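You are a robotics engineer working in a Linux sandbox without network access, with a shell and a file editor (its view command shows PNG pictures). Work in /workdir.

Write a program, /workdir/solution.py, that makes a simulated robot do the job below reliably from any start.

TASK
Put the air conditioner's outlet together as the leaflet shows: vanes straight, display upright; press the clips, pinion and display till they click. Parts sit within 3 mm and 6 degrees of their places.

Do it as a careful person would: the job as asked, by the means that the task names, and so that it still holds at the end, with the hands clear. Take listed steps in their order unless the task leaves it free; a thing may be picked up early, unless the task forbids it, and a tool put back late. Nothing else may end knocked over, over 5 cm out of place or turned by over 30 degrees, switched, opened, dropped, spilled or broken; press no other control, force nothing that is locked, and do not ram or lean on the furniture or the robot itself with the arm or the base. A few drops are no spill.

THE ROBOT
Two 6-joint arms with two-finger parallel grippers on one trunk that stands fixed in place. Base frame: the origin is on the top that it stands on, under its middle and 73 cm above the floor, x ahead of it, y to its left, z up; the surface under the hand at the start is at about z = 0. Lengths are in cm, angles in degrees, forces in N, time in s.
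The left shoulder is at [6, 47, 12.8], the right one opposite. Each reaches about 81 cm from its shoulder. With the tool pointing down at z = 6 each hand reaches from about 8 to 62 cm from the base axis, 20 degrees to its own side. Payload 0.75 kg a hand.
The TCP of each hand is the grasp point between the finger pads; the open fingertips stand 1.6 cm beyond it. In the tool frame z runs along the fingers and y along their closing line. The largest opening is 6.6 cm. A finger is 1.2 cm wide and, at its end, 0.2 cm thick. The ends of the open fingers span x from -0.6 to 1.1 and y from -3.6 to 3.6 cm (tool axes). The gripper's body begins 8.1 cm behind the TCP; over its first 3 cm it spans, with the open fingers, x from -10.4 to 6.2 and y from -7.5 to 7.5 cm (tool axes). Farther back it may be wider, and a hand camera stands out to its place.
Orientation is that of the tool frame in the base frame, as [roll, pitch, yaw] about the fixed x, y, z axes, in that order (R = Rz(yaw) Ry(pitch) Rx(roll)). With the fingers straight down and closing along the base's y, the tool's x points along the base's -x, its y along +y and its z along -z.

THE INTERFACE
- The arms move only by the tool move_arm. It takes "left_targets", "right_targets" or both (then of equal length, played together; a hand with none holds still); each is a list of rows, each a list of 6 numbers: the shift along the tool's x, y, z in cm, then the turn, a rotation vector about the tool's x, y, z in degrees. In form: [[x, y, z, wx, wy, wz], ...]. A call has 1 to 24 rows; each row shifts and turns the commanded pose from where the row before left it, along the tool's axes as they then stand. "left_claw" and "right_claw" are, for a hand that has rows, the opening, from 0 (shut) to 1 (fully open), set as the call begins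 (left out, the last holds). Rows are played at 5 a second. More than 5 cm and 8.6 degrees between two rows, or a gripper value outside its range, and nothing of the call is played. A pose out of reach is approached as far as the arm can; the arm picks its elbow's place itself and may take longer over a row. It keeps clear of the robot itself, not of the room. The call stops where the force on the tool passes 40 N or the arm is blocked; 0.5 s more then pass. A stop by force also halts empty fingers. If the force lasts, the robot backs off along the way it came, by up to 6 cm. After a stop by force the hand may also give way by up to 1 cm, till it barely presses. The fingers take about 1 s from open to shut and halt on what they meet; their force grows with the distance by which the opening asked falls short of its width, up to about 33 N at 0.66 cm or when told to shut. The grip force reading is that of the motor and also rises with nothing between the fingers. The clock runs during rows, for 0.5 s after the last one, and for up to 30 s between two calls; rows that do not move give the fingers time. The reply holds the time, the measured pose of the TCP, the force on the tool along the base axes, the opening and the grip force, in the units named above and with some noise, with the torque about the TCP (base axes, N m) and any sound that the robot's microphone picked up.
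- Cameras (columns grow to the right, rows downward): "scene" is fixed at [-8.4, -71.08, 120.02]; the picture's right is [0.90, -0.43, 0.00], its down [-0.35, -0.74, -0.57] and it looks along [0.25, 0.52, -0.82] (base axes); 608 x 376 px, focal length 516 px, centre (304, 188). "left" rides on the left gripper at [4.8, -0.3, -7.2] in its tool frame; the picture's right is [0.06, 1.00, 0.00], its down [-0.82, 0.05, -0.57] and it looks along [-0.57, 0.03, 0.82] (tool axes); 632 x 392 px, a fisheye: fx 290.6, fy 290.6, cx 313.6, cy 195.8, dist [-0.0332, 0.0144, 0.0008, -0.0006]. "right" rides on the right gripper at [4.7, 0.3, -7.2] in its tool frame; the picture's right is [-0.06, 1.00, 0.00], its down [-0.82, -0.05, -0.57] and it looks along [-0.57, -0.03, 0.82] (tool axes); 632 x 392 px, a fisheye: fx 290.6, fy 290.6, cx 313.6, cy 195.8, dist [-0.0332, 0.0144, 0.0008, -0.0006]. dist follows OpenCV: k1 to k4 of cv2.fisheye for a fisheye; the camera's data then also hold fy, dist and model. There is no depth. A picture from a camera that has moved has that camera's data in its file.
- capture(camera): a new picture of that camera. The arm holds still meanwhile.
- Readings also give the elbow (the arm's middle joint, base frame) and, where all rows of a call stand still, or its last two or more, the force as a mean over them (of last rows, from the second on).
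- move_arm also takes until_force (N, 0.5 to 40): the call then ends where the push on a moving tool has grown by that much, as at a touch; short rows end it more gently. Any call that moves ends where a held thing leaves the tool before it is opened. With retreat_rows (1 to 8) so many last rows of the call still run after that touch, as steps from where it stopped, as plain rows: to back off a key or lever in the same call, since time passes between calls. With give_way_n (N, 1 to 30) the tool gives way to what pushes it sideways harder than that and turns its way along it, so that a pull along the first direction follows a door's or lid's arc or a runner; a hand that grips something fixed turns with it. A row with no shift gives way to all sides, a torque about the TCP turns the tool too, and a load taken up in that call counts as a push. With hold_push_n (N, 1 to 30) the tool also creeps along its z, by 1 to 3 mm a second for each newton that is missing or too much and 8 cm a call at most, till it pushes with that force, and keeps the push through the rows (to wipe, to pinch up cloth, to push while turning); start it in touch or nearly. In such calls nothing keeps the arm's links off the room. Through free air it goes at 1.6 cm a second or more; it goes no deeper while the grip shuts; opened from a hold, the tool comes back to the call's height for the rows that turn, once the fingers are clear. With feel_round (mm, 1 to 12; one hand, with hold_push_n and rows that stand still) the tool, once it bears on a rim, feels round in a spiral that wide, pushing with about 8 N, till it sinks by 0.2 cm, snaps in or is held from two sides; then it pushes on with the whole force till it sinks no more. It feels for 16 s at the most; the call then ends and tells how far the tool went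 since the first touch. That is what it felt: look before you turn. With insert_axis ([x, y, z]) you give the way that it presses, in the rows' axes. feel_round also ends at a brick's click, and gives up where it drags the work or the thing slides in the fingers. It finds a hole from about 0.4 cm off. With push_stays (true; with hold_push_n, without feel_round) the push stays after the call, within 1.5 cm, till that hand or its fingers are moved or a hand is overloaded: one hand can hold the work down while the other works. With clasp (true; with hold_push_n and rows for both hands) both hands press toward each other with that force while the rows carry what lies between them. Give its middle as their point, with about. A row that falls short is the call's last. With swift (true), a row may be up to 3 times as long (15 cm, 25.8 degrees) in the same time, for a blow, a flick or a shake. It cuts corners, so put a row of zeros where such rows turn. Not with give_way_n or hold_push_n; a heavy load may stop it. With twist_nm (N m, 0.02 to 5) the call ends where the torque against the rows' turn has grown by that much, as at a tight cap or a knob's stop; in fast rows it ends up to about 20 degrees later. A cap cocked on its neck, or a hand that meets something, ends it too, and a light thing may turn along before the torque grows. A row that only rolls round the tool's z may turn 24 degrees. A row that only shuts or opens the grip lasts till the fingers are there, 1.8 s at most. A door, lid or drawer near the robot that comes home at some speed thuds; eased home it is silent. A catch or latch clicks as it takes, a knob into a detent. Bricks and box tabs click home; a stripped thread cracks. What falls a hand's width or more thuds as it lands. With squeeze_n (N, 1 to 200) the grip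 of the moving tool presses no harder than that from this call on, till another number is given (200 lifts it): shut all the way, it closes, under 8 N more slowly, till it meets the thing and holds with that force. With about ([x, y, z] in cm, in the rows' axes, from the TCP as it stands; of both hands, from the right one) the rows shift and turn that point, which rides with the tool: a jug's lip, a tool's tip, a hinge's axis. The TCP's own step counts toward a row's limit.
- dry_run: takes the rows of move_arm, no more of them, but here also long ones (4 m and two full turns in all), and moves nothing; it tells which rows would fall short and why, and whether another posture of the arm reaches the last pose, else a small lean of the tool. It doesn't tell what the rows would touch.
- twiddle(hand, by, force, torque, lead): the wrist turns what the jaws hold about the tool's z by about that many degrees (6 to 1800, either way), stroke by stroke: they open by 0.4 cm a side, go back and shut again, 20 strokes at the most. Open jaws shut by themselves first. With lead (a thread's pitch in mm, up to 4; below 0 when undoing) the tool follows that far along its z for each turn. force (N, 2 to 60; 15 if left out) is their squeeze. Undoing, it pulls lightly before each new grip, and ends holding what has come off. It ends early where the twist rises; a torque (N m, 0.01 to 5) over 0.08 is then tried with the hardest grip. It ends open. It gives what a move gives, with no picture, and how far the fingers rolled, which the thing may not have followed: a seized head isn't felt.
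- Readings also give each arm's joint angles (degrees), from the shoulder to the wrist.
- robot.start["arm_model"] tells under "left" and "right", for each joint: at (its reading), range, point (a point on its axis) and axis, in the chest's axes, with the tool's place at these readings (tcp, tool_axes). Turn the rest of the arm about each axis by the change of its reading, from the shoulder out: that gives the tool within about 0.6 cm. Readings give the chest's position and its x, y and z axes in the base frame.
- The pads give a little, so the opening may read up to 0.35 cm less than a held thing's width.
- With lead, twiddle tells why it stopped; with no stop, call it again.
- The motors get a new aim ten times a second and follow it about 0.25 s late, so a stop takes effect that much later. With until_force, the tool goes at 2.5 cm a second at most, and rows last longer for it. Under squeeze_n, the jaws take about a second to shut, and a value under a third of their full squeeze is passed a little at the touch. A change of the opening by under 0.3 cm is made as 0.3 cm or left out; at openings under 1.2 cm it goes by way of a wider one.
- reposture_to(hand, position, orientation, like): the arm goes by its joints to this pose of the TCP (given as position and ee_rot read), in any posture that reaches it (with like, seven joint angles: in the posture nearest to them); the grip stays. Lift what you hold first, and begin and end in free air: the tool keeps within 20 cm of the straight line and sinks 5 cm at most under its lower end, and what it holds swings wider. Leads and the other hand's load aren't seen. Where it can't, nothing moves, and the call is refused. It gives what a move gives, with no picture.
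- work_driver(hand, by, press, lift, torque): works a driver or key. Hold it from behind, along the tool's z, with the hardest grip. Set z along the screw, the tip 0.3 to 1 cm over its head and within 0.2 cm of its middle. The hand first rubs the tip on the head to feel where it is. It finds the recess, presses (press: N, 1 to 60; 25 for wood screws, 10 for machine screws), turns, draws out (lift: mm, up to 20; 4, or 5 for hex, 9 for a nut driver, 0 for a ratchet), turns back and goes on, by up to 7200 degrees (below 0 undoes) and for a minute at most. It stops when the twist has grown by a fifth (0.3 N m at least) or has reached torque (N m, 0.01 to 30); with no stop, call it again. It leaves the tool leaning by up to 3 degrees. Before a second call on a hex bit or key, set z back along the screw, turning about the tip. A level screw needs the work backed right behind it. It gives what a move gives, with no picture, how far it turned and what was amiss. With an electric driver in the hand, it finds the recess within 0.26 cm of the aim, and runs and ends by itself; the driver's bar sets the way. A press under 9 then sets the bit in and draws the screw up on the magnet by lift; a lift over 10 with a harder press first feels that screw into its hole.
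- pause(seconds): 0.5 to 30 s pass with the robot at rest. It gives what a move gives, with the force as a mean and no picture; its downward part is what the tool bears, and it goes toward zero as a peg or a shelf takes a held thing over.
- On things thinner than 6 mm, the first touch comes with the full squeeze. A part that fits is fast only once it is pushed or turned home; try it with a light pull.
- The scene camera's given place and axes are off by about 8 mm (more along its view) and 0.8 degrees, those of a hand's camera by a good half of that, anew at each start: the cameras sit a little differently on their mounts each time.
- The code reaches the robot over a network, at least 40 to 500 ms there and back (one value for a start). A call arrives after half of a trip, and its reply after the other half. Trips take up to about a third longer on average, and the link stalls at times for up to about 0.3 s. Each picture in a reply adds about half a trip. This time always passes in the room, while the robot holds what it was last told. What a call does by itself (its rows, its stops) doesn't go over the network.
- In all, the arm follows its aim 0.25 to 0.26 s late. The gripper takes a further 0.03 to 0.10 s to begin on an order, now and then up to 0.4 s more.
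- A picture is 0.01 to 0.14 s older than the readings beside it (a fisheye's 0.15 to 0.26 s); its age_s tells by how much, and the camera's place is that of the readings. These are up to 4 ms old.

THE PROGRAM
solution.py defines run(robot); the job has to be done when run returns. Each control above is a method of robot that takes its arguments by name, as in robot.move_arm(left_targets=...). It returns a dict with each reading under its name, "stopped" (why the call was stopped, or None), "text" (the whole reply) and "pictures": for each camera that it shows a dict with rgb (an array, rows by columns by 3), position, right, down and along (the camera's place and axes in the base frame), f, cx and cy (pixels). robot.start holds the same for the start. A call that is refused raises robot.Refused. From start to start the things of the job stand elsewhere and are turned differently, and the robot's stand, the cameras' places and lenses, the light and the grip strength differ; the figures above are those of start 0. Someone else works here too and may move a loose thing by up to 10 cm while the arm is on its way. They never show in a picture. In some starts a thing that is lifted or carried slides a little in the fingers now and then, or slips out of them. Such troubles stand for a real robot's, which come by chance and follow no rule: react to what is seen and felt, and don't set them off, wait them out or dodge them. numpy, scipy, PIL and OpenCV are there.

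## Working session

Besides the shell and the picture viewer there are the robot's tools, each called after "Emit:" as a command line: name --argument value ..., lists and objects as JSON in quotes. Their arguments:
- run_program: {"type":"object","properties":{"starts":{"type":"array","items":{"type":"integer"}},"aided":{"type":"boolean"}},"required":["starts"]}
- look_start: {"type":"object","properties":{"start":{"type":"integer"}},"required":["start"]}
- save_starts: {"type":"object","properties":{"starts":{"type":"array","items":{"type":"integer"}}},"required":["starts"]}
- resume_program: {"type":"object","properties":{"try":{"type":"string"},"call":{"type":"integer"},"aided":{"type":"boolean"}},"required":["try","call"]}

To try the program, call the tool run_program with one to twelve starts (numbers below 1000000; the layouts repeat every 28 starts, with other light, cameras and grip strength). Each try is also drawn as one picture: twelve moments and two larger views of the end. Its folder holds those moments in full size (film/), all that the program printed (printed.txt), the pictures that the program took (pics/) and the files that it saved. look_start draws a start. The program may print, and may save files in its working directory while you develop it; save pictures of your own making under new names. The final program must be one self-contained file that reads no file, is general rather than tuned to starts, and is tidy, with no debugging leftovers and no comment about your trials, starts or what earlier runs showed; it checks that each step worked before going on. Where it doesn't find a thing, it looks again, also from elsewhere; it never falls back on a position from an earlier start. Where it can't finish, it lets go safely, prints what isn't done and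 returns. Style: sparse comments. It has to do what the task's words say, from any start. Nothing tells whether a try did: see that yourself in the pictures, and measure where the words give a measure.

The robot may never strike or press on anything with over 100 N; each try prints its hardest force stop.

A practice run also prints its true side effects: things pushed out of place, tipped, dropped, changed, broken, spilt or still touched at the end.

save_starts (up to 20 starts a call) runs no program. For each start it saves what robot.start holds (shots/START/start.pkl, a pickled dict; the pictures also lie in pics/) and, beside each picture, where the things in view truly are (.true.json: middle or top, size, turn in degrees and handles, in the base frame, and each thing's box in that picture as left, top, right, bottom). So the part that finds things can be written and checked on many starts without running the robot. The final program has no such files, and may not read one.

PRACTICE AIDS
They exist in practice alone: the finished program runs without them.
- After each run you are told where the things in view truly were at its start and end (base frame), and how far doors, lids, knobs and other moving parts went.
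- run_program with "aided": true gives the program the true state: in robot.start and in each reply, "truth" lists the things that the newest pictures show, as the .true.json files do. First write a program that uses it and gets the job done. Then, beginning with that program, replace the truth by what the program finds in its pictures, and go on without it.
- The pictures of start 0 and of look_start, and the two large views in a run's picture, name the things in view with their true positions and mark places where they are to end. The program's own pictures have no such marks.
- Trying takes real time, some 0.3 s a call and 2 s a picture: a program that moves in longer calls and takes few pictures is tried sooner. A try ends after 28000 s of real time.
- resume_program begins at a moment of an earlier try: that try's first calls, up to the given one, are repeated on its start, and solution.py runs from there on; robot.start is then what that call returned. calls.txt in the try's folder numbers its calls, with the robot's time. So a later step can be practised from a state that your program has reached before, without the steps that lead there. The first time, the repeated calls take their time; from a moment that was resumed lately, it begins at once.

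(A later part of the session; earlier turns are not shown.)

```bash
cd /workdir && ls -la . src tmp runs && cat build.py && cat src/a_geometry.py src/b_parts.py
```

```text
.:
total 92
drwxr-xr-x  8 agent agent  4096 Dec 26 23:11 .
drwxr-xr-x 22 root  root   4096 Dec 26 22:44 ..
-rw-r--r--  1 agent agent   200 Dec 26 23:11 build.py
-rw-r--r--  1 agent agent  5524 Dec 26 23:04 dev.py
-rw-r--r--  1 agent agent  1404 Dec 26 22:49 kin.py
-rw-r--r--  1 agent agent  1378 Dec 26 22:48 lib0.py
drwxr-xr-x  2 agent agent  4096 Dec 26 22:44 pics
drwxr-xr-x 10 agent agent  4096 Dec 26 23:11 runs
drwxr-xr-x 30 agent agent  4096 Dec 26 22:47 shots
-rw-r--r--  1 agent agent 32993 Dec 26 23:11 solution.py
drwxr-xr-x  2 agent agent  4096 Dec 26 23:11 src
drwxr-xr-x  3 agent agent  4096 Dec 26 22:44 start0
drwxr-xr-x  2 agent agent  4096 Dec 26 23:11 tmp
-rw-r--r--  1 agent agent   624 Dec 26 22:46 tools_m.py

runs:
total 40
drwxr-xr-x 10 agent agent 4096 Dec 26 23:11 .
drwxr-xr-x  8 agent agent 4096 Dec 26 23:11 ..
drwxr-xr-x  3 agent agent 4096 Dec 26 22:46 002_start1
drwxr-xr-x  4 agent agent 4096 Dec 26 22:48 004_start0
drwxr-xr-x  4 agent agent 4096 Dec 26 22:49 005_start0
drwxr-xr-x  4 agent agent 4096 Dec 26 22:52 006_start0
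drwxr-xr-x  4 agent agent 4096 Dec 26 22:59 007_start0
drwxr-xr-x  4 agent agent 4096 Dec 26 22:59 007_start3
drwxr-xr-x  4 agent agent 4096 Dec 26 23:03 008_start0
drwxr-xr-x  4 agent agent 4096 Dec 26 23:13 009_start0

src:
total 44
drwxr-xr-x 2 agent agent  4096 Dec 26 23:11 .
drwxr-xr-x 8 agent agent  4096 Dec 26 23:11 ..
-rw-r--r-- 1 agent agent  6832 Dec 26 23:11 a_geometry.py
-rw-r--r-- 1 agent agent  5073 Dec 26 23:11 b_parts.py
-rw-r--r-- 1 agent agent 10775 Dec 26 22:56 c_vision.py
-rw-r--r-- 1 agent agent  8167 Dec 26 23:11 d_arm.py

tmp:
total 134532
drwxr-xr-x 2 agent agent      4096 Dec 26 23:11 .
drwxr-xr-x 8 agent agent      4096 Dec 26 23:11 ..
-rw-r--r-- 1 agent agent 107470665 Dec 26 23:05 cal.pkl
-rw-r--r-- 1 agent agent      2893 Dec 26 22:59 cal.py
-rw-r--r-- 1 agent agent      1588 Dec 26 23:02 cal2.py
-rw-r--r-- 1 agent agent       307 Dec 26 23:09 cal3.py
-rw-r--r-- 1 agent agent      2114 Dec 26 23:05 fit_f.py
-rw-r--r-- 1 agent agent      2782 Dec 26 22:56 fit_h.py
-rw-r--r-- 1 agent agent       827 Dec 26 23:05 fit_h2.py
-rw-r--r-- 1 agent agent      3408 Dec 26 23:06 fit_p.py
-rw-r--r-- 1 agent agent      1920 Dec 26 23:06 fit_v.py
-rw-r--r-- 1 agent agent      1707 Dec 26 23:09 fric.py
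-rw-r--r-- 1 agent agent      3229 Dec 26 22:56 h.pkl
-rw-r--r-- 1 agent agent      1063 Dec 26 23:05 h2.pkl
-rw-r--r-- 1 agent agent  27764828 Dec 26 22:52 log6.pkl
-rw-r--r-- 1 agent agent   1320314 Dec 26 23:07 m.png
-rw-r--r-- 1 agent agent   1121314 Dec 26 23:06 m2.png
-rw-r--r-- 1 agent agent      1070 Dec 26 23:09 s0.txt
-rw-r--r-- 1 agent agent      1068 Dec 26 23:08 s1.txt
-rw-r--r-- 1 agent agent      1274 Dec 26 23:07 stats.py
-rw-r--r-- 1 agent agent      2144 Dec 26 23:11 t1.py
-rw-r--r-- 1 agent agent      2956 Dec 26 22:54 tri.py
-rw-r--r-- 1 agent agent       735 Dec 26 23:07 v.pkl
import glob,sys
src=''.join(open(f).read() for f in sorted(glob.glob('/workdir/src/[a-y]_*.py')))
for extra in sys.argv[1:]: src+='\n\n'+open(extra).read()
open('/workdir/solution.py','w').write(src)
import numpy as np
import cv2
from scipy.linalg import block_diag
from scipy.spatial.transform import Rotation

X, Y, Z = np.eye(3)
norm = np.linalg.norm


# ---------------------------------------------------------------- poses (4 x 4, cm, degrees)

def move(x, y=None, z=None):
    T = np.eye(4)
    T[:3, 3] = x if y is None else (x, y, z)
    return T


def turn(axis, degrees, about=(0, 0, 0)):
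    T = np.eye(4)
    T[:3, :3] = Rotation.from_rotvec(np.asarray(axis, float) * degrees, degrees=True).as_matrix()
    T[:3, 3] = about - T[:3, :3] @ about
    return T


def inv(T):
    out = np.eye(4)
    out[:3, :3] = T[:3, :3].T
    out[:3, 3] = -T[:3, :3].T @ T[:3, 3]
    return out


def apply(T, points):
    return np.asarray(points, float) @ T[:3, :3].T + T[:3, 3]


def rotvec(R):
    return Rotation.from_matrix(R[:3, :3]).as_rotvec(degrees=True)


def nudge(v, about):
    """The motion that shifts the point `about` by v[:3] and turns round it by v[3:]."""
    return move(v[:3]) @ turn(v[3:], 1, np.asarray(about, float))


def gap(A, B, about=None):
    """The six numbers v for which nudge(v, about) @ A is B."""
    about = A[:3, 3] if about is None else about
    D = B @ inv(A)
    return np.r_[apply(D, about) - about, rotvec(D)]


def unit(v):
    v = np.asarray(v, float)
    return v / (norm(v, axis=-1, keepdims=True) + 1e-12)


def wrap(degrees, period=360):
    return (degrees + period / 2) % period - period / 2


def heading(v):
    return np.degrees(np.arctan2(v[1], v[0]))


def angle(a, b):
    return np.degrees(np.arccos(np.clip(unit(a) @ unit(b), -1, 1)))


# ---------------------------------------------------------------- shapes made of convex solids

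class Solid:
    """The convex hull of two matching rings of corners."""

    def __init__(self, ring0, ring1, colour, round_=False):
        a, b = np.asarray(ring0, float), np.asarray(ring1, float)
        n = len(a)
        self.corners = np.vstack([a, b])
        self.centre = (self.corners.min(0) + self.corners.max(0)) / 2
        self.radius = norm(self.corners - self.centre, axis=1).max()
        self.colour = np.asarray(colour, float)
        a2, b2 = np.roll(a, -1, 0), np.roll(b, -1, 0)
        normals = unit(np.vstack([np.cross(b2 - a, b - a2), np.cross(a, a2).sum(0), np.cross(b, b2).sum(0)]))
        anchors = np.vstack([(a + a2 + b + b2) / 4, a.mean(0), b.mean(0)])
        normals *= np.sign(((anchors - self.corners.mean(0)) * normals).sum(1))[:, None]
        self.normals, self.offsets = normals, (normals * anchors).sum(1)
        self.edges = []
        for i in range(n):
            self.edges += [(a[i], a2[i], i, n, False), (b[i], b2[i], i, n + 1, False)]
            bend = angle(normals[i], normals[(i - 1) % n])
            self.edges.append((a[i], b[i], i, (i - 1) % n, round_ and bend < 50))

    def distance(self, points):
        return (points @ self.normals.T - self.offsets).max(1)


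def prism(outline, lo, hi, colour, axis=2, round_=False):
    outline = np.asarray(outline, float)
    return Solid(np.insert(outline, axis, lo, 1), np.insert(outline, axis, hi, 1), colour, round_)


def box(x0, x1, y0, y1, z0, z1, colour):
    return prism([(x0, y0), (x1, y0), (x1, y1), (x0, y1)], z0, z1, colour)


def rod(u, v, r0, lo, hi, colour, r1=None, axis=2, sides=16):
    t = np.arange(sides) * 2 * np.pi / sides
    ring = np.c_[np.cos(t), np.sin(t)] * (1 + 1.6 / sides ** 2)
    r1 = r0 if r1 is None else r1
    return Solid(np.insert((u, v) + r0 * ring, axis, lo, 1), np.insert((u, v) + r1 * ring, axis, hi, 1), colour, True)


class Shape:
    def __init__(self, solids, spacing=0.12, counts=None):
        self.solids = solids
        self.corners = np.vstack([s.corners for s in solids])
        self.lo, self.hi = self.corners.min(0), self.corners.max(0)
        self.centre, self.radius = (self.lo + self.hi) / 2, norm(self.hi - self.lo) / 2
        self.centres = np.array([s.centre for s in solids])
        self.radii = np.array([s.radius for s in solids])
        edges = [(a, b, s.normals[i], s.normals[j], soft) for s in solids for a, b, i, j, soft in s.edges]
        a, b, n1, n2, soft = (np.array(column) for column in zip(*edges))
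        length = norm(b - a, axis=1)
        if counts is None:
            counts = np.maximum(1, np.round(np.minimum(length, 2 + (length - 2) / 3) / spacing)).astype(int)
        self.counts = counts
        e = np.repeat(np.arange(len(a)), counts)
        t = np.concatenate([(np.arange(c) + .5) / c for c in counts])
        self.points = a[e] + t[:, None] * (b - a)[e]
        self.tangents, self.n1, self.n2, self.soft = unit(b - a)[e], n1[e], n2[e], soft[e]
        self.outer = self.distance(self.points) > -.01

    def distance(self, points):
        return np.min([s.distance(points) for s in self.solids], axis=0)


class Body:
    def __init__(self, shape, pose):
        self.shape, self.pose = shape, pose

    @property
    def middle(self):
        return apply(self.pose, self.shape.centre)

    def distance(self, points, reach=3.0):
        """Signed distance of points from the body, capped at `reach`."""
        local = apply(inv(self.pose), points)
        out = np.full(len(local), reach)
        near = np.flatnonzero(((local > self.shape.lo - reach) & (local < self.shape.hi + reach)).all(1))
        if len(near):
            out[near] = np.minimum(reach, self.shape.distance(local[near]))
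        return out


def cast(origin, rays, bodies):
    """For each ray: how far it gets, the index of the body hit (-1: the table) and the colour seen."""
    depth = np.where(rays[:, 2] < -1e-3, -origin[2] / np.minimum(rays[:, 2], -1e-3), 1e3)
    which = np.full(len(rays), -1)
    colour = np.tile(TABLE, (len(rays), 1))
    for k, body in enumerate(bodies):
        shape, back = body.shape, inv(body.pose)
        o, d = apply(back, origin), rays @ back[:3, :3].T
        c = shape.centre - o
        near = np.flatnonzero(c @ c - np.maximum(d @ c, 0) ** 2 < shape.radius ** 2)
        if not len(near):
            continue
        c = shape.centres - o
        close = (c * c).sum(1) - np.maximum(d[near] @ c.T, 0) ** 2 < shape.radii ** 2
        for j in np.flatnonzero(close.any(0)):
            solid, i = shape.solids[j], near[close[:, j]]
            slope = d[i] @ solid.normals.T + 1e-12
            t = (solid.offsets - solid.normals @ o) / slope
            entry = np.where(slope < 0, t, -1e9)
            first = entry.max(1)
            hit = (first < np.where(slope > 0, t, 1e9).min(1)) & (first > 0) & (first < depth[i])
            i = i[hit]
            up = solid.normals[entry[hit].argmax(1)] @ body.pose[2, :3]
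            depth[i], which[i] = first[hit], k
            colour[i] = solid.colour * (.55 + .45 * np.maximum(up, -.4))[:, None]
    return depth, which, colour


TABLE = np.array([112., 78, 60])


# ---------------------------------------------------------------- the parts
# Housing axes: x toward its tall wall, y toward the display, z up. Each part's axes are parallel to
# these when it is in its place.

WHITE, FLOOR, GREY, BLACK = (205, 205, 210), (135, 138, 146), (140, 143, 152), (42, 42, 44)
BLUE, WOOD, CREAM, BRASS = (60, 105, 175), (205, 165, 105), (215, 210, 175), (165, 125, 45)
DECK = .5
PEG_X, PEG_TOP = 1.38, 2.19
PEG_Y = [12.75, 9.25, 5.75, 2.25, -2.25, -5.75, -9.25, -12.75]
POST_X, POST_Y, POST_TOP = -3.22, 15.1, 3.5
CRANK = 3.0
MOTOR_AT, DISPLAY_AT = (2.58, -18.06), (1.78, 18.06)


def housing_shape():
    s = [box(-6.42, 6.42, -20.2, 20.2, 0, DECK, WHITE), box(-6.03, 6.02, -14.3, 14.3, DECK, DECK + .01, FLOOR),
         box(6.02, 6.42, -20.2, 20.2, DECK, 2.59, WHITE), box(-6.42, -6.03, -14.38, 14.38, DECK, 2.46, WHITE)]
    s += [rod(PEG_X, y, .215, DECK, PEG_TOP, WHITE, sides=10) for y in PEG_Y]
    for side in (-1, 1):
        y0, y1 = side * POST_Y - .58, side * POST_Y + .58
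        s += [box(POST_X - .99, POST_X + .99, y0, y1, DECK, 2.3, WHITE),
              box(POST_X - .99, POST_X - .41, y0, y1, 2.3, POST_TOP, WHITE),
              box(POST_X + .41, POST_X + .99, y0, y1, 2.3, POST_TOP, WHITE),
              box(6.42, 8.35, side * 17 - 1.2, side * 17 + 1.2, 0, .2, (170, 170, 176))]
    (x, y), (u, v) = DISPLAY_AT, MOTOR_AT
    rims = [(x - 3.19, x - 2.85, y - 1.97, y + 1.97), (x + 2.85, x + 3.19, y - 1.97, y + 1.97),
            (x - 2.85, x + 2.85, y - 1.97, y - 1.63), (x - 2.85, x + 2.85, y + 1.63, y + 1.97),
            (u - 3.41, u - 2.9, v - 1.96, v + 1.96), (u + 1.45, u + 1.96, v - 1.96, v + 1.96),
            (u - 2.9, u + 1.45, v - 1.96, v - 1.45), (u - 2.9, u + 1.45, v + 1.45, v + 1.96),
            (u - 2.9, u - 1.45, v - 1.45, v - .8), (u - 2.9, u - 1.45, v + .8, v + 1.45)]
    return Shape(s + [box(*rim, DECK, 1.29, WHITE) for rim in rims])


def vane_shape():
    blade = [(-1.38, 2.25), (1.77, 2.25), (1.77, 5.15), (1.43, 5.48), (-1.04, 4.87), (-1.38, 4.53)]
    return Shape([rod(0, 0, .64, 0, 2.07, BLACK), rod(0, 0, .64, 2.07, 2.56, BLACK, .13),
                  prism(blade, -.118, .118, BLACK, axis=1), box(.3, 3.77, -.118, .118, .02, 2.98, BLACK),
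                  rod(CRANK, 0, .49, 2.98, 3.18, BLACK, sides=12), rod(CRANK, 0, .205, 3.18, 4.12, BLACK, sides=8),
                  rod(CRANK, 0, .205, 4.12, 4.36, BLACK, .05, sides=8)])


def bar_shape():
    ends = [-6.2] + [(i - 1.5) * 3.5 + k * .33 for i in range(4) for k in (-1, 1)] + [6.2]
    s = [box(-.65, -.33, -6.2, 6.2, 0, .4, GREY), box(.33, .65, -6.2, 6.2, 0, .4, GREY)]
    s += [box(-.33, .33, a, b, 0, .4, GREY) for a, b in zip(ends[::2], ends[1::2])]
    return Shape(s + [box(-.45, .45, -.64, .64, .4, 2.4, GREY)])


def flap_shape():
    section = [(-3.75, -.25), (-3.75, -.2), (-1.2, .6), (.75, .1), (.75, -.35)]
    return Shape([prism(section, -14.1, 14.1, WHITE, axis=1, round_=True),
                  rod(0, 0, .3, -16, -14.1, WHITE, axis=1, sides=12), rod(0, 0, .3, 14.1, 16, WHITE, axis=1, sides=12)])


def clip_shape():
    return Shape([box(-1.35, 1.35, -.6, .6, 1.06, 1.5, BLUE), box(-1.35, -1.07, -.6, .6, 0, 1.06, BLUE),
                  box(1.07, 1.35, -.6, .6, 0, 1.06, BLUE)], .07)


def motor_shape():
    return Shape([rod(0, 0, 1.4, 0, 1.89, (90, 70, 50), sides=24), rod(0, 0, 1.4, 1.89, 1.9, (175, 175, 168), sides=24),
                  box(-2.21, -1.1, -.75, .75, 0, 1.67, (45, 75, 180)), rod(0, 0, .45, 1.9, 2.1, BRASS),
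                  rod(0, 0, .25, 2.1, 2.9, BRASS, sides=12)])


def pinion_shape():
    return Shape([rod(0, 0, .65, 0, .86, CREAM), rod(0, 0, 1.08, .86, 1.7, CREAM, sides=24)])


def display_shape():
    return Shape([box(-2.8, 2.8, -1.6, 1.6, 0, 2.2, (52, 52, 56)), box(-2.32, 2.32, -1.3, 1.3, 2.2, 2.21, (34, 34, 36)),
                  box(-1.39, -1.0, -.54, .54, 2.21, 2.22, (75, 165, 215))])


def fingers_shape(opening):
    """Both fingers in tool axes; only their straight front part is matched with pictures."""
    def ring(side, x0, x1, y0, y1, z):
        return [(x, side * (opening / 2 + y), z) for x, y in ((x0, y0), (x1, y0), (x1, y1), (x0, y1))]

    s = []
    for side in (-1, 1):
        rings = [ring(side, -.19, .81, 0, .15, TIP), ring(side, -1.83, 1.72, .45, 2.21, -3),
                 ring(side, -2.8, 2.7, .6, 2.7, -4.8), ring(side, -2.4, 2.3, .6, 2.7, -8.1)]
        s += [Solid(a, b, (34, 34, 34)) for a, b in zip(rings, rings[1:])]
    shape = Shape(s, .06)
    shape.outer &= shape.points[:, 2] > -2.2
    return shape


TIP = 1.62
PAD = np.array([.31, 0, TIP])
HOUSING, VANE, BAR, FLAP = housing_shape(), vane_shape(), bar_shape(), flap_shape()
CLIP, MOTOR, PINION, DISPLAY = clip_shape(), motor_shape(), pinion_shape(), display_shape()
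TRAY = Shape([box(-2.78, 13.53, -8.58, 8.58, 0, .8, WOOD)])
TRAY_PEGS = [move(8.8 * row, 4.2 * (i - 1.5), .8) for row in (0, 1) for i in range(4)]
BAR_REST = Shape([box(-4.64, 4.64, -4.1, -3.1, 0, .8, WOOD), box(-4.64, 4.64, 3.1, 4.1, 0, .8, WOOD),
                  box(-.7, .7, -3.1, 3.1, 0, .2, WOOD)])
```

```bash
cd /workdir && cat src/c_vision.py src/d_arm.py dev.py tools_m.py
```

```text
# ---------------------------------------------------------------- pictures and edge fitting

class View:
    """A picture with the pose of its camera."""

    def __init__(self, picture, pose=None):
        self.rgb = np.asarray(picture['rgb'])
        self.image = cv2.GaussianBlur(self.rgb.astype(np.float32), (0, 0), .6)
        self.focal = np.array([picture['f'], picture.get('fy', picture['f'])])
        self.centre = np.array([picture['cx'], picture['cy']])
        self.dist = np.array(picture['dist']) if picture.get('model') == 'fisheye' else None
        self.pose = camera_pose(picture) if pose is None else pose
        self.size = np.array(self.rgb.shape[1::-1])
        self.covers = []
        self._slopes = None

    @property
    def eye(self):
        return self.pose[:3, 3]

    def bend(self, t):
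        k = self.dist
        return 1 + t * t * (k[0] + t * t * (k[1] + t * t * (k[2] + t * t * k[3])))

    def project(self, points):
        q = (np.asarray(points, float) - self.eye) @ self.pose[:3, :3]
        if self.dist is None:
            scale = 1 / np.maximum(q[..., 2], 1e-3)
        else:
            r = np.hypot(q[..., 0], q[..., 1]) + 1e-12
            t = np.arctan2(r, q[..., 2])
            scale = t * self.bend(t) / r
        return self.centre + self.focal * q[..., :2] * scale[..., None]

    def rays(self, pixels):
        p = (np.asarray(pixels, float) - self.centre) / self.focal
        r = np.hypot(p[..., 0], p[..., 1]) + 1e-12
        t = np.arctan(r) if self.dist is None else r
        for _ in range(0 if self.dist is None else 5):
            t = r / self.bend(t)
        return np.concatenate([p * (np.sin(t) / r)[..., None], np.cos(t)[..., None]], -1) @ self.pose[:3, :3].T

    def on_plane(self, pixels, z=0.0):
        d = self.rays(pixels)
        return self.eye + d * ((z - self.eye[2]) / np.minimum(d[..., 2], -1e-3))[..., None]

    def inside(self, pixels, margin=3):
        ok = ((pixels > margin) & (pixels < self.size - 1 - margin)).all(-1)
        if self.dist is not None:
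            ok &= norm(pixels - self.centre, axis=-1) < self.size[0] / 2 - 8 - margin
        return ok

    def sample(self, pixels, image=None):
        p = pixels.astype(np.float32)
        flat = p.reshape(-1, 2)
        pad = np.zeros((-len(flat) % 1000, 2), np.float32)
        image = self.image if image is None else image
        out = cv2.remap(image, np.vstack([flat, pad]).reshape(-1, 1000, 2), None, cv2.INTER_LINEAR,
                        borderMode=cv2.BORDER_REPLICATE)
        return out.reshape(-1, *image.shape[2:])[:len(flat)].reshape(p.shape[:-1] + image.shape[2:])

    def slopes(self, pixels):
        """Colour gradients, relative to the brightness round about."""
        if self._slopes is None:
            soft = cv2.GaussianBlur(self.image, (0, 0), 1.0)
            level = cv2.GaussianBlur(self.image.mean(2), (0, 0), 2.0)[..., None] + 25
            self._slopes = [cv2.Sobel(soft, cv2.CV_32F, dx, 1 - dx) / level / 2 for dx in (1, 0)]
        return [self.sample(pixels, s) for s in self._slopes]


def camera_pose(picture):
    T = move(picture['position'])
    T[:3, :3] = Rotation.from_matrix(np.array([picture['right'], picture['down'], picture['along']]).T).as_matrix()
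    return T


class Outline:
    """The edges of some bodies that a view should show, with the contrast expected across each."""

    def __init__(self, view, bodies, others=(), limit=2500):
        parts = []
        for k, body in enumerate(bodies):
            s = body.shape
            look = apply(inv(body.pose), view.eye) - s.points
            f1, f2 = (look * s.n1).sum(1) > 0, (look * s.n2).sum(1) > 0
            i = np.flatnonzero(np.where(s.soft, f1 != f2, f1 | f2) & s.outer)
            parts.append((apply(body.pose, s.points[i]), s.tangents[i] @ body.pose[:3, :3].T, np.full(len(i), k), i))
        points, tangents, owner, index = (np.concatenate(column) for column in zip(*parts))
        pixels = view.project(points)
        along = view.project(points + .01 * tangents) - pixels
        reach = norm(points - view.eye, axis=1)
        keep = np.flatnonzero(view.inside(pixels) & (norm(along, axis=1) * reach > .003 * view.focal[0]))
        keep = keep[::1 + len(keep) // limit]
        points, pixels, reach = points[keep], pixels[keep], reach[keep]
        normals = unit(along[keep])[:, ::-1] * (1, -1)
        scene = [*bodies, *others]
        n = len(keep)
        rays = view.rays(np.vstack([pixels, pixels + 1.2 * normals, pixels - 1.2 * normals]))
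        depth, which, colour = cast(view.eye, rays, scene)
        depth, colour = depth.reshape(3, n), colour.reshape(3, n, 3)
        contrast = colour[1] - colour[2]
        step = np.clip(depth[2] - depth[1], -.8, .8)
        plain = norm(contrast, axis=1) < 8
        contrast[plain] = (colour[1] * np.where(abs(step) > .45, .1 * step, 0)[:, None])[plain]
        level = (colour[1] + colour[2]).mean(1) / 2 + 25
        good = (depth[0] > reach - .06) & (norm(contrast, axis=1) > 3) & (depth[1:].min(0) > reach - 1.2)
        covers = [c for c in view.covers if not any(c is b for b in bodies)]
        if covers:
            wide = view.rays(np.vstack([pixels + 4 * normals, pixels - 4 * normals]))
            far, hit, _ = cast(view.eye, wide, covers)
            good &= ~((hit >= 0) & (far < np.tile(reach, 2) + .3)).reshape(2, n).any(0)
        self.view = view
        self.points, self.normals, self.pixels = points[good], normals[good], pixels[good]
        self.contrast, self.strength = unit(contrast[good]), (norm(contrast, axis=1) / level)[good]
        self.owner, self.index = owner[keep][good], index[keep][good]
        self.weight = np.clip(self.strength / .5, .3, 1)

    def __len__(self):
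        return len(self.points)

    def agreement(self, motions, most=300):
        """How well the picture's gradients follow the outline under each of many motions."""
        i = slice(None, None, 1 + len(self) // most)
        motions = np.asarray(motions)
        moved = np.einsum('kij,nj->kni', motions[:, :3, :3], self.points[i]) + motions[:, None, :3, 3]
        gx, gy = self.view.slopes(self.view.project(moved))
        gx, gy = (gx * self.contrast[i]).sum(2), (gy * self.contrast[i]).sum(2)
        nx, ny = self.normals[i].T
        across = np.maximum(gx * nx + gy * ny - .7 * abs(gx * ny - gy * nx), 0)
        return across / (across + .05 + .3 * np.minimum(self.strength[i], 1)) @ self.weight[i] / self.weight[i].sum()

    def candidates(self, span):
        """Up to three likely places of each edge along its normal: offsets (px) and qualities."""
        s = np.arange(-span - 1.5, span + 1.51, .5)
        profile = self.view.sample(self.pixels[:, None] + s[:, None] * self.normals[:, None])
        line = (profile * self.contrast[:, None]).sum(2)
        rise = line[:, 4:] - line[:, :-4]
        level = (profile[:, 4:] + profile[:, :-4]).mean(2) / 2 + 25
        a, b, c = rise[:, :-2], rise[:, 1:-1], rise[:, 2:]
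        relative = np.maximum(b - 2.5, 0) / level[:, 1:-1]
        quality = relative / (relative + .03 + .2 * np.minimum(self.strength, 1)[:, None]) * ((b >= a) & (b > c))
        offset = s[3:-3] + np.clip(.25 * (a - c) / np.minimum(a - 2 * b + c, -1e-6), -.25, .25)
        best = np.argsort(-quality, axis=1)[:, :3]
        return np.take_along_axis(offset, best, 1), np.take_along_axis(quality, best, 1)

    def match(self, found, shift, sigma):
        """Residuals to the most likely candidates, and their weights."""
        offset, quality = found
        miss = offset - shift[:, None]
        likely = quality / (1 + (miss / sigma) ** 2) ** 2
        rows, best = np.arange(len(miss)), likely.argmax(1)
        return miss[rows, best], likely[rows, best] * self.weight

    def sensitivity(self, about):
        """Pixels along each normal per cm and per degree of a motion round `about`."""
        g = np.stack([((self.view.project(self.points + .001 * e) - self.pixels) * self.normals).sum(1) / .001
                      for e in (X, Y, Z)], 1)
        return np.hstack([g, np.radians(np.cross(self.points - about, g))])

    def support(self):
        """The share of the outline that the picture bears out."""
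        if len(self) < 8:
            return 0.0
        offset, quality = self.candidates(2)
        return float((np.minimum(quality / .55, 1) * (abs(offset) < 1.2)).max(1) @ self.weight / self.weight.sum())


def spread(pose, shift, tilt):
    """Covariance of a motion, from deviations (cm, degrees) along the axes of `pose`."""
    A = np.zeros((6, 6))
    A[:3, :3] = pose[:3, :3] * shift
    A[3:, 3:] = pose[:3, :3] * tilt
    return A @ A.T


def fit(view, bodies, about, cov, others=(), tries=0, spans=(7, 4, 2.5)):
    """The common motion of `bodies`, round `about` with prior `cov`, that lays their edges on the picture's.

    Returns the motion, the share of the outline borne out, and the covariance that is left.
    """
    def outline(v):
        D = nudge(v, about)
        return Outline(view, [Body(b.shape, D @ b.pose) for b in bodies], others)

    def refine(v):
        info = prior
        for span in spans:
            lines = outline(v)
            if len(lines) < 12:
                return 0.0, v, prior
            found, J, step = lines.candidates(span), lines.sensitivity(about + v[:3]), np.zeros(6)
            trust = min(.5, 150 / len(lines))
            for sigma in np.linspace(span * .6, span * .3, 4):
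                miss, w = lines.match(found, J @ step, sigma)
                info = (J.T * w * trust) @ J + prior
                step += np.linalg.solve(info, J.T @ (w * trust * miss) - prior @ (v + step))
            v = gap(np.eye(4), nudge(step, about + v[:3]) @ nudge(v, about), about)
        return outline(v).support(), v, info

    prior = np.linalg.inv(cov)
    starts = [np.zeros(6)]
    lines = outline(starts[0]) if tries else ()
    if len(lines) >= 12:
        rng = np.random.default_rng(len(lines))
        root, pool = np.linalg.cholesky(cov), np.zeros((1, 6))
        for scale in (1.0, .35, .15):
            pool = np.vstack([pool, np.repeat(pool, 480 // len(pool), 0) + scale * rng.normal(size=(480, 6)) @ root.T])
            motions = np.tile(np.eye(4), (len(pool), 1, 1))
            motions[:, :3, :3] = Rotation.from_rotvec(pool[:, 3:], degrees=True).as_matrix()
            motions[:, :3, 3] = pool[:, :3] + about - motions[:, :3, :3] @ about
            score = lines.agreement(motions) - .002 * ((pool @ prior) * pool).sum(1)
            pool = pool[np.argsort(-score)[:12]]
        starts += list(pool[:3 * tries:3])
    support, v, info = max(map(refine, starts), key=lambda r: r[0] - .002 * r[1] @ prior @ r[1])
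    return nudge(v, about), support, np.linalg.inv(info)


# ---------------------------------------------------------------- one arm

class Trouble(Exception):
    pass


class Arm:
    """An arm with soft joints. `pose` is where the tool truly is, as far as the pictures have told."""

    OPEN = 6.6
    SLACK = np.array([.13, .4, .45, .12, .2, .08])

    def __init__(self, robot, side):
        self.robot, self.side = robot, side
        model = robot.start['arm_model'][side]
        points = np.array(model['point'])
        self.sign = np.sign(model['axis'][0][2])
        self.shoulder = points[1] + robot.start['chest position']
        self.upper, self.fore = norm(points[3] - points[1]), norm(points[5] - points[3])
        self.hand = norm(model['tcp'] - points[5])
        self.crook = angle(points[3] - points[1], Z) * np.sign(
            np.cross(Z, points[3] - points[1]) @ model['axis'][1]) - model['at'][1]
        self.limits = np.delete(np.array(model['range'], float), 2, 0)
        self.windup = np.zeros(6)
        self.fixes, self.offsets, self.learnt = [], np.zeros(6), None
        self.held = None
        self.claw = 1.0
        self.read(robot.start)
        self.mount = inv(self.chain(self.q)[0]) @ camera_pose(robot.start['pictures'][side])

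    # kinematics

    def chain(self, q):
        """The tool's pose for joint angles q, and a point and an axis for each joint."""
        s, c = self.sign, np.radians(self.crook)
        links = [(Z * s, (0, 0, 0)), (Y, (self.upper * np.sin(c), 0, self.upper * np.cos(c))), (Y, (0, 0, 0)),
                 (Z * s, (0, 0, self.fore)), (Y, (0, 0, 0)), (Z * s, (0, 0, self.hand))]
        turns = Rotation.from_rotvec([axis * a for (axis, _), a in zip(links, q)], degrees=True).as_matrix()
        R, p, joints = np.eye(3), self.shoulder, []
        for (axis, link), step in zip(links, turns):
            joints.append((p, R @ axis))
            R = R @ step
            p = p + R @ link
        T = move(p)
        T[:3, :3] = R
        return T, np.array(joints)

    def solve(self, T):
        d = T[:3, 3] - self.hand * T[:3, 2] - self.shoulder
        r, far = np.hypot(*d[:2]), min(norm(d), self.upper + self.fore - .01)
        lean = np.arctan2(r, d[2]) - np.arccos((self.upper ** 2 + far ** 2 - self.fore ** 2) / (2 * self.upper * far))
        fore = np.degrees(np.arctan2(r - self.upper * np.sin(lean), d[2] - self.upper * np.cos(lean)))
        M = Rotation.from_euler('ZY', [heading(d), fore], degrees=True).as_matrix().T @ T[:3, :3]
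        lift = np.degrees(lean) - self.crook
        return np.array([self.sign * heading(d), lift, fore - lift, self.sign * heading(M[:2, 2]),
                         np.degrees(np.arccos(np.clip(M[2, 2], -1, 1))), self.sign * heading((-M[2, 0], M[2, 1]))])

    def jacobian(self, q, about):
        joints = self.chain(q)[1]
        return np.vstack([np.radians(np.cross(joints[:, 1], about - joints[:, 0])).T, joints[:, 1].T])

    # what the readings miss: joint offsets, sag, a base offset and a smooth remainder

    DEVIATION = np.array([2, 1.2, 1.2, 2.5, 2, 2.5] + [.6] * 4 + [1.2, 1.2, .1] + [.05] * 3 + [.3] * 3)
    REMAINDER = np.diag([.08] * 3 + [.2] * 3) ** 2

    def features(self, q):
        T, joints = self.chain(q + self.offsets)
        J = self.jacobian(q + self.offsets, T[:3, 3])
        lever = np.cross(T[:3, 3] - 11 * T[:3, 2] - joints[1:5, 0], -Z)
        sag = (lever * joints[1:5, 1]).sum(1) / (50, 30, 9, 9)
        return T, np.hstack([J, J[:, 1:5] * sag, np.eye(6)[:, :3], np.kron(np.eye(2), T[:3, :3])]) * self.DEVIATION

    def likeness(self, q):
        return np.exp(-((np.array([fix[0] for fix in self.fixes]) - q) ** 2).sum(1) / (2 * 25 ** 2))

    def learn(self, pose, cov):
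        """Takes in that the tool is now at `pose`."""
        noise = cov + np.diag([.012] * 3 + [.04] * 3) ** 2
        apart = [fix for fix in self.fixes if abs(fix[0] - self.q).max() > 2.5]
        self.fixes = apart[:6] + apart[6:][-34:] + [(self.q, pose, noise)]
        for _ in range(2 if len(self.fixes) < 8 else 1):
            if self.learnt:
                self.offsets = self.learnt[3]
            poses, A = zip(*(self.features(fix[0]) for fix in self.fixes))
            A = np.vstack(A)
            y = np.concatenate([gap(T, fix[1]) for T, fix in zip(poses, self.fixes)])
            y += A[:, :6] @ (self.offsets / self.DEVIATION[:6])
            K = A @ A.T + np.kron([self.likeness(fix[0]) for fix in self.fixes], self.REMAINDER)
            K = np.linalg.inv(K + block_diag(*[fix[2] for fix in self.fixes]))
            self.learnt = A, K, K @ y, (A.T @ K @ y * self.DEVIATION)[:6]
        self.pose = self.predict(self.q)

    def predict(self, q, doubt=False):
        T, a = self.features(q)
        cov = a @ a.T + self.REMAINDER
        if self.learnt:
            A, K, weights, _ = self.learnt
            k = a @ A.T + np.kron(self.likeness(q), self.REMAINDER)
            T = nudge(k @ weights - a[:, :6] @ (self.offsets / self.DEVIATION[:6]), T[:3, 3]) @ T
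            cov = cov - k @ K @ k.T
        return cov if doubt else T

    def joints_for(self, T):
        q = self.solve(T) - self.offsets
        for _ in range(2):
            q = self.solve(T @ inv(self.predict(q)) @ self.chain(q)[0])
        return q

    def in_range(self, q):
        return bool((q > self.limits[:, 0] + 5).all() and (q < self.limits[:, 1] - 5).all()
                    and 30 < q[2] < 165 and q[4] > 18 and abs(q[3]) < 110)

    # moving

    def read(self, reply):
        self.reply = reply
        T = move(reply[self.side + '_position'])
        T[:3, :3] = Rotation.from_euler('xyz', reply[self.side + '_ee_rot'], degrees=True).as_matrix()
        q = np.delete(np.array(reply[self.side + '_joint angles'], float), 2)
        F = self.chain(q)[0]
        J = self.jacobian(q, F[:3, 3]) / np.repeat([.01, .06], 3)[:, None]
        self.q = q + np.linalg.solve(J.T @ J + np.eye(6) / .06 ** 2, J.T @ (gap(F, T) / np.repeat([.01, .06], 3)))
        self.pose = self.predict(self.q)
        self.width = reply[self.side + '_gripper_width']
        self.force = np.array(reply[self.side + '_ft_force'], float)

    def play(self, path, claw=None, still=0, **options):
        """Follows a list of joint angles, taking up each joint's slack. Returns why it stopped, if it did."""
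        aims, last, windup = [self.q + self.windup], self.q, self.windup
        for q in path:
            step = q - last
            windup = windup + (np.sign(step) * self.SLACK - windup) * np.clip(abs(step) / .03, 0, 1)
            aims.append(q + windup)
            last = q
        poses = [self.chain(q)[0] for q in aims]
        rows = []
        for A, B in zip(poses, poses[1:]):
            D = inv(A) @ B
            n = int(max(norm(D[:3, 3]) / 4.9, norm(rotvec(D)) / 8.5)) + 1
            for i in range(n):
                shift = turn(rotvec(D), -i / n)[:3, :3] @ D[:3, 3] / n
                rows.append([float(v) for v in (*shift, *rotvec(D) / n)])
        rows += [[0.0] * 6] * still
        if claw is not None:
            self.claw = float(np.clip(claw / self.OPEN, 0, 1))
            options[self.side + '_claw'] = self.claw
        for i in range(0, len(rows), 24):
            self.read(self.robot.move_arm(**{self.side + '_targets': rows[i:i + 24]}, **options))
            if self.reply['stopped']:
                break
        self.lag = aims[-1] - self.q
        self.windup = np.clip(self.lag, -self.SLACK, self.SLACK)
        return self.reply['stopped']

    def line(self, T, step=1.0):
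        """Joint angles along the straight way to T."""
        v = gap(self.pose, T)
        n = int(max(norm(v[:3]) / step, norm(v[3:]) / (3 * step))) + 1
        return [self.joints_for(nudge(v * (i + 1) / n, self.pose[:3, 3]) @ self.pose) for i in range(n)]

    def settle(self, T, within=.04, point=PAD, tries=6):
        """Brings the tool to T, until its `point` is that close."""
        for _ in range(tries):
            miss = gap(self.pose, T, apply(self.pose, point))
            if norm(miss[:3]) < within and norm(miss[3:]) < max(.35, 4 * within):
                return True
            self.play(self.line(T), still=1)
        return False
import glob,pickle,sys,json,os,time
sys.path.insert(0,"/workdir")
for _f in sorted(glob.glob('/workdir/src/[a-y]_*.py')): exec(compile(open(_f).read(),_f,'exec'))
from tools_m import montage
np.set_printoptions(suppress=True,precision=2,linewidth=170)
def draw(view,bodies,others=(),box_=None,s=2,g=.7,label='',col=True):
    im=(255*(view.rgb[:,:,::-1]/255.)**g).astype(np.uint8)
    x0,y0,x1,y1=box_ or (0,0,im.shape[1],im.shape[0])
    im=cv2.copyMakeBorder(im,200,200,200,200,0)[y0+200:y1+200,x0+200:x1+200]
    im=cv2.resize(im,None,fx=s,fy=s,interpolation=cv2.INTER_CUBIC)
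    if bodies:
        o=Outline(view,bodies,others,limit=9999)
        if len(o):
            off,q=o.candidates(2); ok=((q>.25)&(abs(off)<1.2)).any(1)
            for p,k in zip(o.pixels,ok):
                u=((p-(x0,y0)+.5)*s-.5).round().astype(int)
                if 0<=u[0]<im.shape[1]-1 and 0<=u[1]<im.shape[0]-1: im[u[1]:u[1]+1+(s>2.5),u[0]:u[0]+1+(s>2.5)]=(0,255,0) if k else (0,0,255)
    cv2.putText(im,str(label),(4,16),0,.55,(0,255,255),2)
    return im
def around(view,P,r):
    u=view.project(P).round().astype(int); u=np.clip(u,0,view.size); return (u[0]-r,u[1]-r,u[0]+r,u[1]+r)
def reading(r,h):
    T=move(r[h+'_position']); T[:3,:3]=Rotation.from_euler('xyz',r[h+'_ee_rot'],degrees=True).as_matrix(); return T
def bundle(make,par,free,items,rounds=(4,3,2.5,2.5),sig=.15,verbose=True,spacing=.12):
    """items: dicts view, poses (list), others, cov (prior on each item's common motion), about. Refines par & poses."""
    par=dict(par); p0=np.array([par[k] for k in free]); n=len(free)
    for it in items: it.setdefault('v',np.zeros(6))
    for span in rounds:
        S=Shape(make(par),spacing); dP=[]
        for k in free:
            q=dict(par); q[k]+=1e-3; dP.append((Shape(make(q),spacing,S.counts).points-S.points)/1e-3)
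        dP=np.array(dP); data=[]
        for it in items:
            bs=[Body(S,T) for T in it['poses']]; o=Outline(it['view'],bs,it.get('others',()))
            if len(o)<20: data.append(None); continue
            J=o.sensitivity(it['about']); Rs=np.array([T[:3,:3] for T in it['poses']])[o.owner]
            Jp=np.einsum('ni,nij,knj->nk',J[:,:3],Rs,dP[:,o.index]); data.append((o,o.candidates(span),J,Jp))
        x=np.zeros(n+6*len(items)); cur=np.array([par[k] for k in free])
        for sg in np.linspace(span*.6,span*.3,5):
            H=np.zeros((len(x),len(x))); b=np.zeros(len(x)); H[:n,:n]=np.eye(n)/sig**2; b[:n]=-(cur+x[:n]-p0)/sig**2
            for i,(it,d) in enumerate(zip(items,data)):
                sl=np.r_[n+6*i:n+6*i+6]; pr=np.linalg.inv(it['cov']); H[np.ix_(sl,sl)]+=pr; b[sl]-=pr@(it['v']+x[sl])
                if d is None: continue
                o,f,J,Jp=d; idx=np.r_[:n,sl]; A=np.hstack([Jp,J]); m,w=o.match(f,A@x[idx],sg); w=w*.4
                H[np.ix_(idx,idx)]+=(A.T*w)@A; b[idx]+=A.T@(w*m)
            x+=np.linalg.solve(H,b)
        for k,d in zip(free,x): par[k]+=d
        for i,it in enumerate(items):
            v=x[n+6*i:n+6*i+6]; D=nudge(v,it['about']); it['poses']=[D@T for T in it['poses']]; it['v']=it['v']+v
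    sd=np.sqrt(np.diag(np.linalg.inv(H)))[:n]
    S=Shape(make(par),spacing)
    if verbose:
        print(' '.join('%s=%.3f(%d)'%(k,par[k],1000*e) for k,e in zip(free,sd)))
        print('support',np.array([Outline(it['view'],[Body(S,T) for T in it['poses']],it.get('others',())).support() for it in items]))
    return par,S
def bundle2(make,par,free,groups,rounds=(4,3,2.5,2.5),sig=.15,spacing=.12):
    """groups: dict(views=[(view,arg)], pose, cov, about); make(par,arg) -> solids."""
    par=dict(par); p0=np.array([par[k] for k in free]); n=len(free)
    for g in groups: g.setdefault('v',np.zeros(6))
    for span in rounds:
        cache={}; data=[]
        for i,g in enumerate(groups):
            for v,arg in g['views']:
                if arg not in cache:
                    S=Shape(make(par,arg),spacing); cache[arg]=S,np.array([(Shape(make({**par,k:par[k]+1e-3},arg),spacing,S.counts).points-S.points)/1e-3 for k in free])
                S,dP=cache[arg]; o=Outline(v,[Body(S,g['pose'])],g.get('others',()))
                if 'keep' in g:
                    k=g['keep'](S.points[o.index])
                    for a in ('points','normals','pixels','contrast','strength','owner','index','weight'): setattr(o,a,getattr(o,a)[k])
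                if len(o)<20: continue
                J=o.sensitivity(g['about']); data.append((i,o,o.candidates(span),np.hstack([np.einsum('ni,ij,knj->nk',J[:,:3],g['pose'][:3,:3],dP[:,o.index]),J])))
        x=np.zeros(n+6*len(groups)); cur=np.array([par[k] for k in free])
        for sg in np.linspace(span*.6,span*.3,5):
            H=np.zeros((len(x),len(x))); b=np.zeros(len(x)); H[:n,:n]=np.eye(n)/sig**2; b[:n]=-(cur+x[:n]-p0)/sig**2
            for i,g in enumerate(groups):
                sl=np.r_[n+6*i:n+6*i+6]; pr=np.linalg.inv(g['cov']); H[np.ix_(sl,sl)]+=pr; b[sl]-=pr@(g['v']+x[sl])
            for i,o,f,A in data:
                idx=np.r_[:n,n+6*i:n+6*i+6]; m,w=o.match(f,A@x[idx],sg); w=w*.4
                H[np.ix_(idx,idx)]+=(A.T*w)@A; b[idx]+=A.T@(w*m)
            x+=np.linalg.solve(H,b)
        for k,d in zip(free,x): par[k]+=d
        for i,g in enumerate(groups):
            v=x[n+6*i:n+6*i+6]; g['pose']=nudge(v,g['about'])@g['pose']; g['v']=g['v']+v
    sd=np.sqrt(np.diag(np.linalg.inv(H)))[:n]
    print(' '.join('%s=%.3f(%d)'%(k,par[k],1000*e) for k,e in zip(free,sd)))
    print('support',np.array([o.support() for i,o,f,A in data]))
    return par
import cv2, numpy as np, sys
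def montage(files, cols, out, scale=1.0):
    ims=[cv2.imread(f) if isinstance(f,str) else f for f in files]
    h=max(i.shape[0] for i in ims); w=max(i.shape[1] for i in ims)
    rows=(len(ims)+cols-1)//cols
    M=np.zeros((rows*h,cols*w,3),np.uint8)
    for k,i in enumerate(ims):
        M[k//cols*h:k//cols*h+i.shape[0],k%cols*w:k%cols*w+i.shape[1]]=i
    if scale!=1: M=cv2.resize(M,None,fx=scale,fy=scale,interpolation=cv2.INTER_CUBIC if scale>1 else cv2.INTER_AREA)
    cv2.imwrite(out,M)
if __name__=='__main__':
    montage(sys.argv[4:],int(sys.argv[2]),sys.argv[1],float(sys.argv[3]))
```

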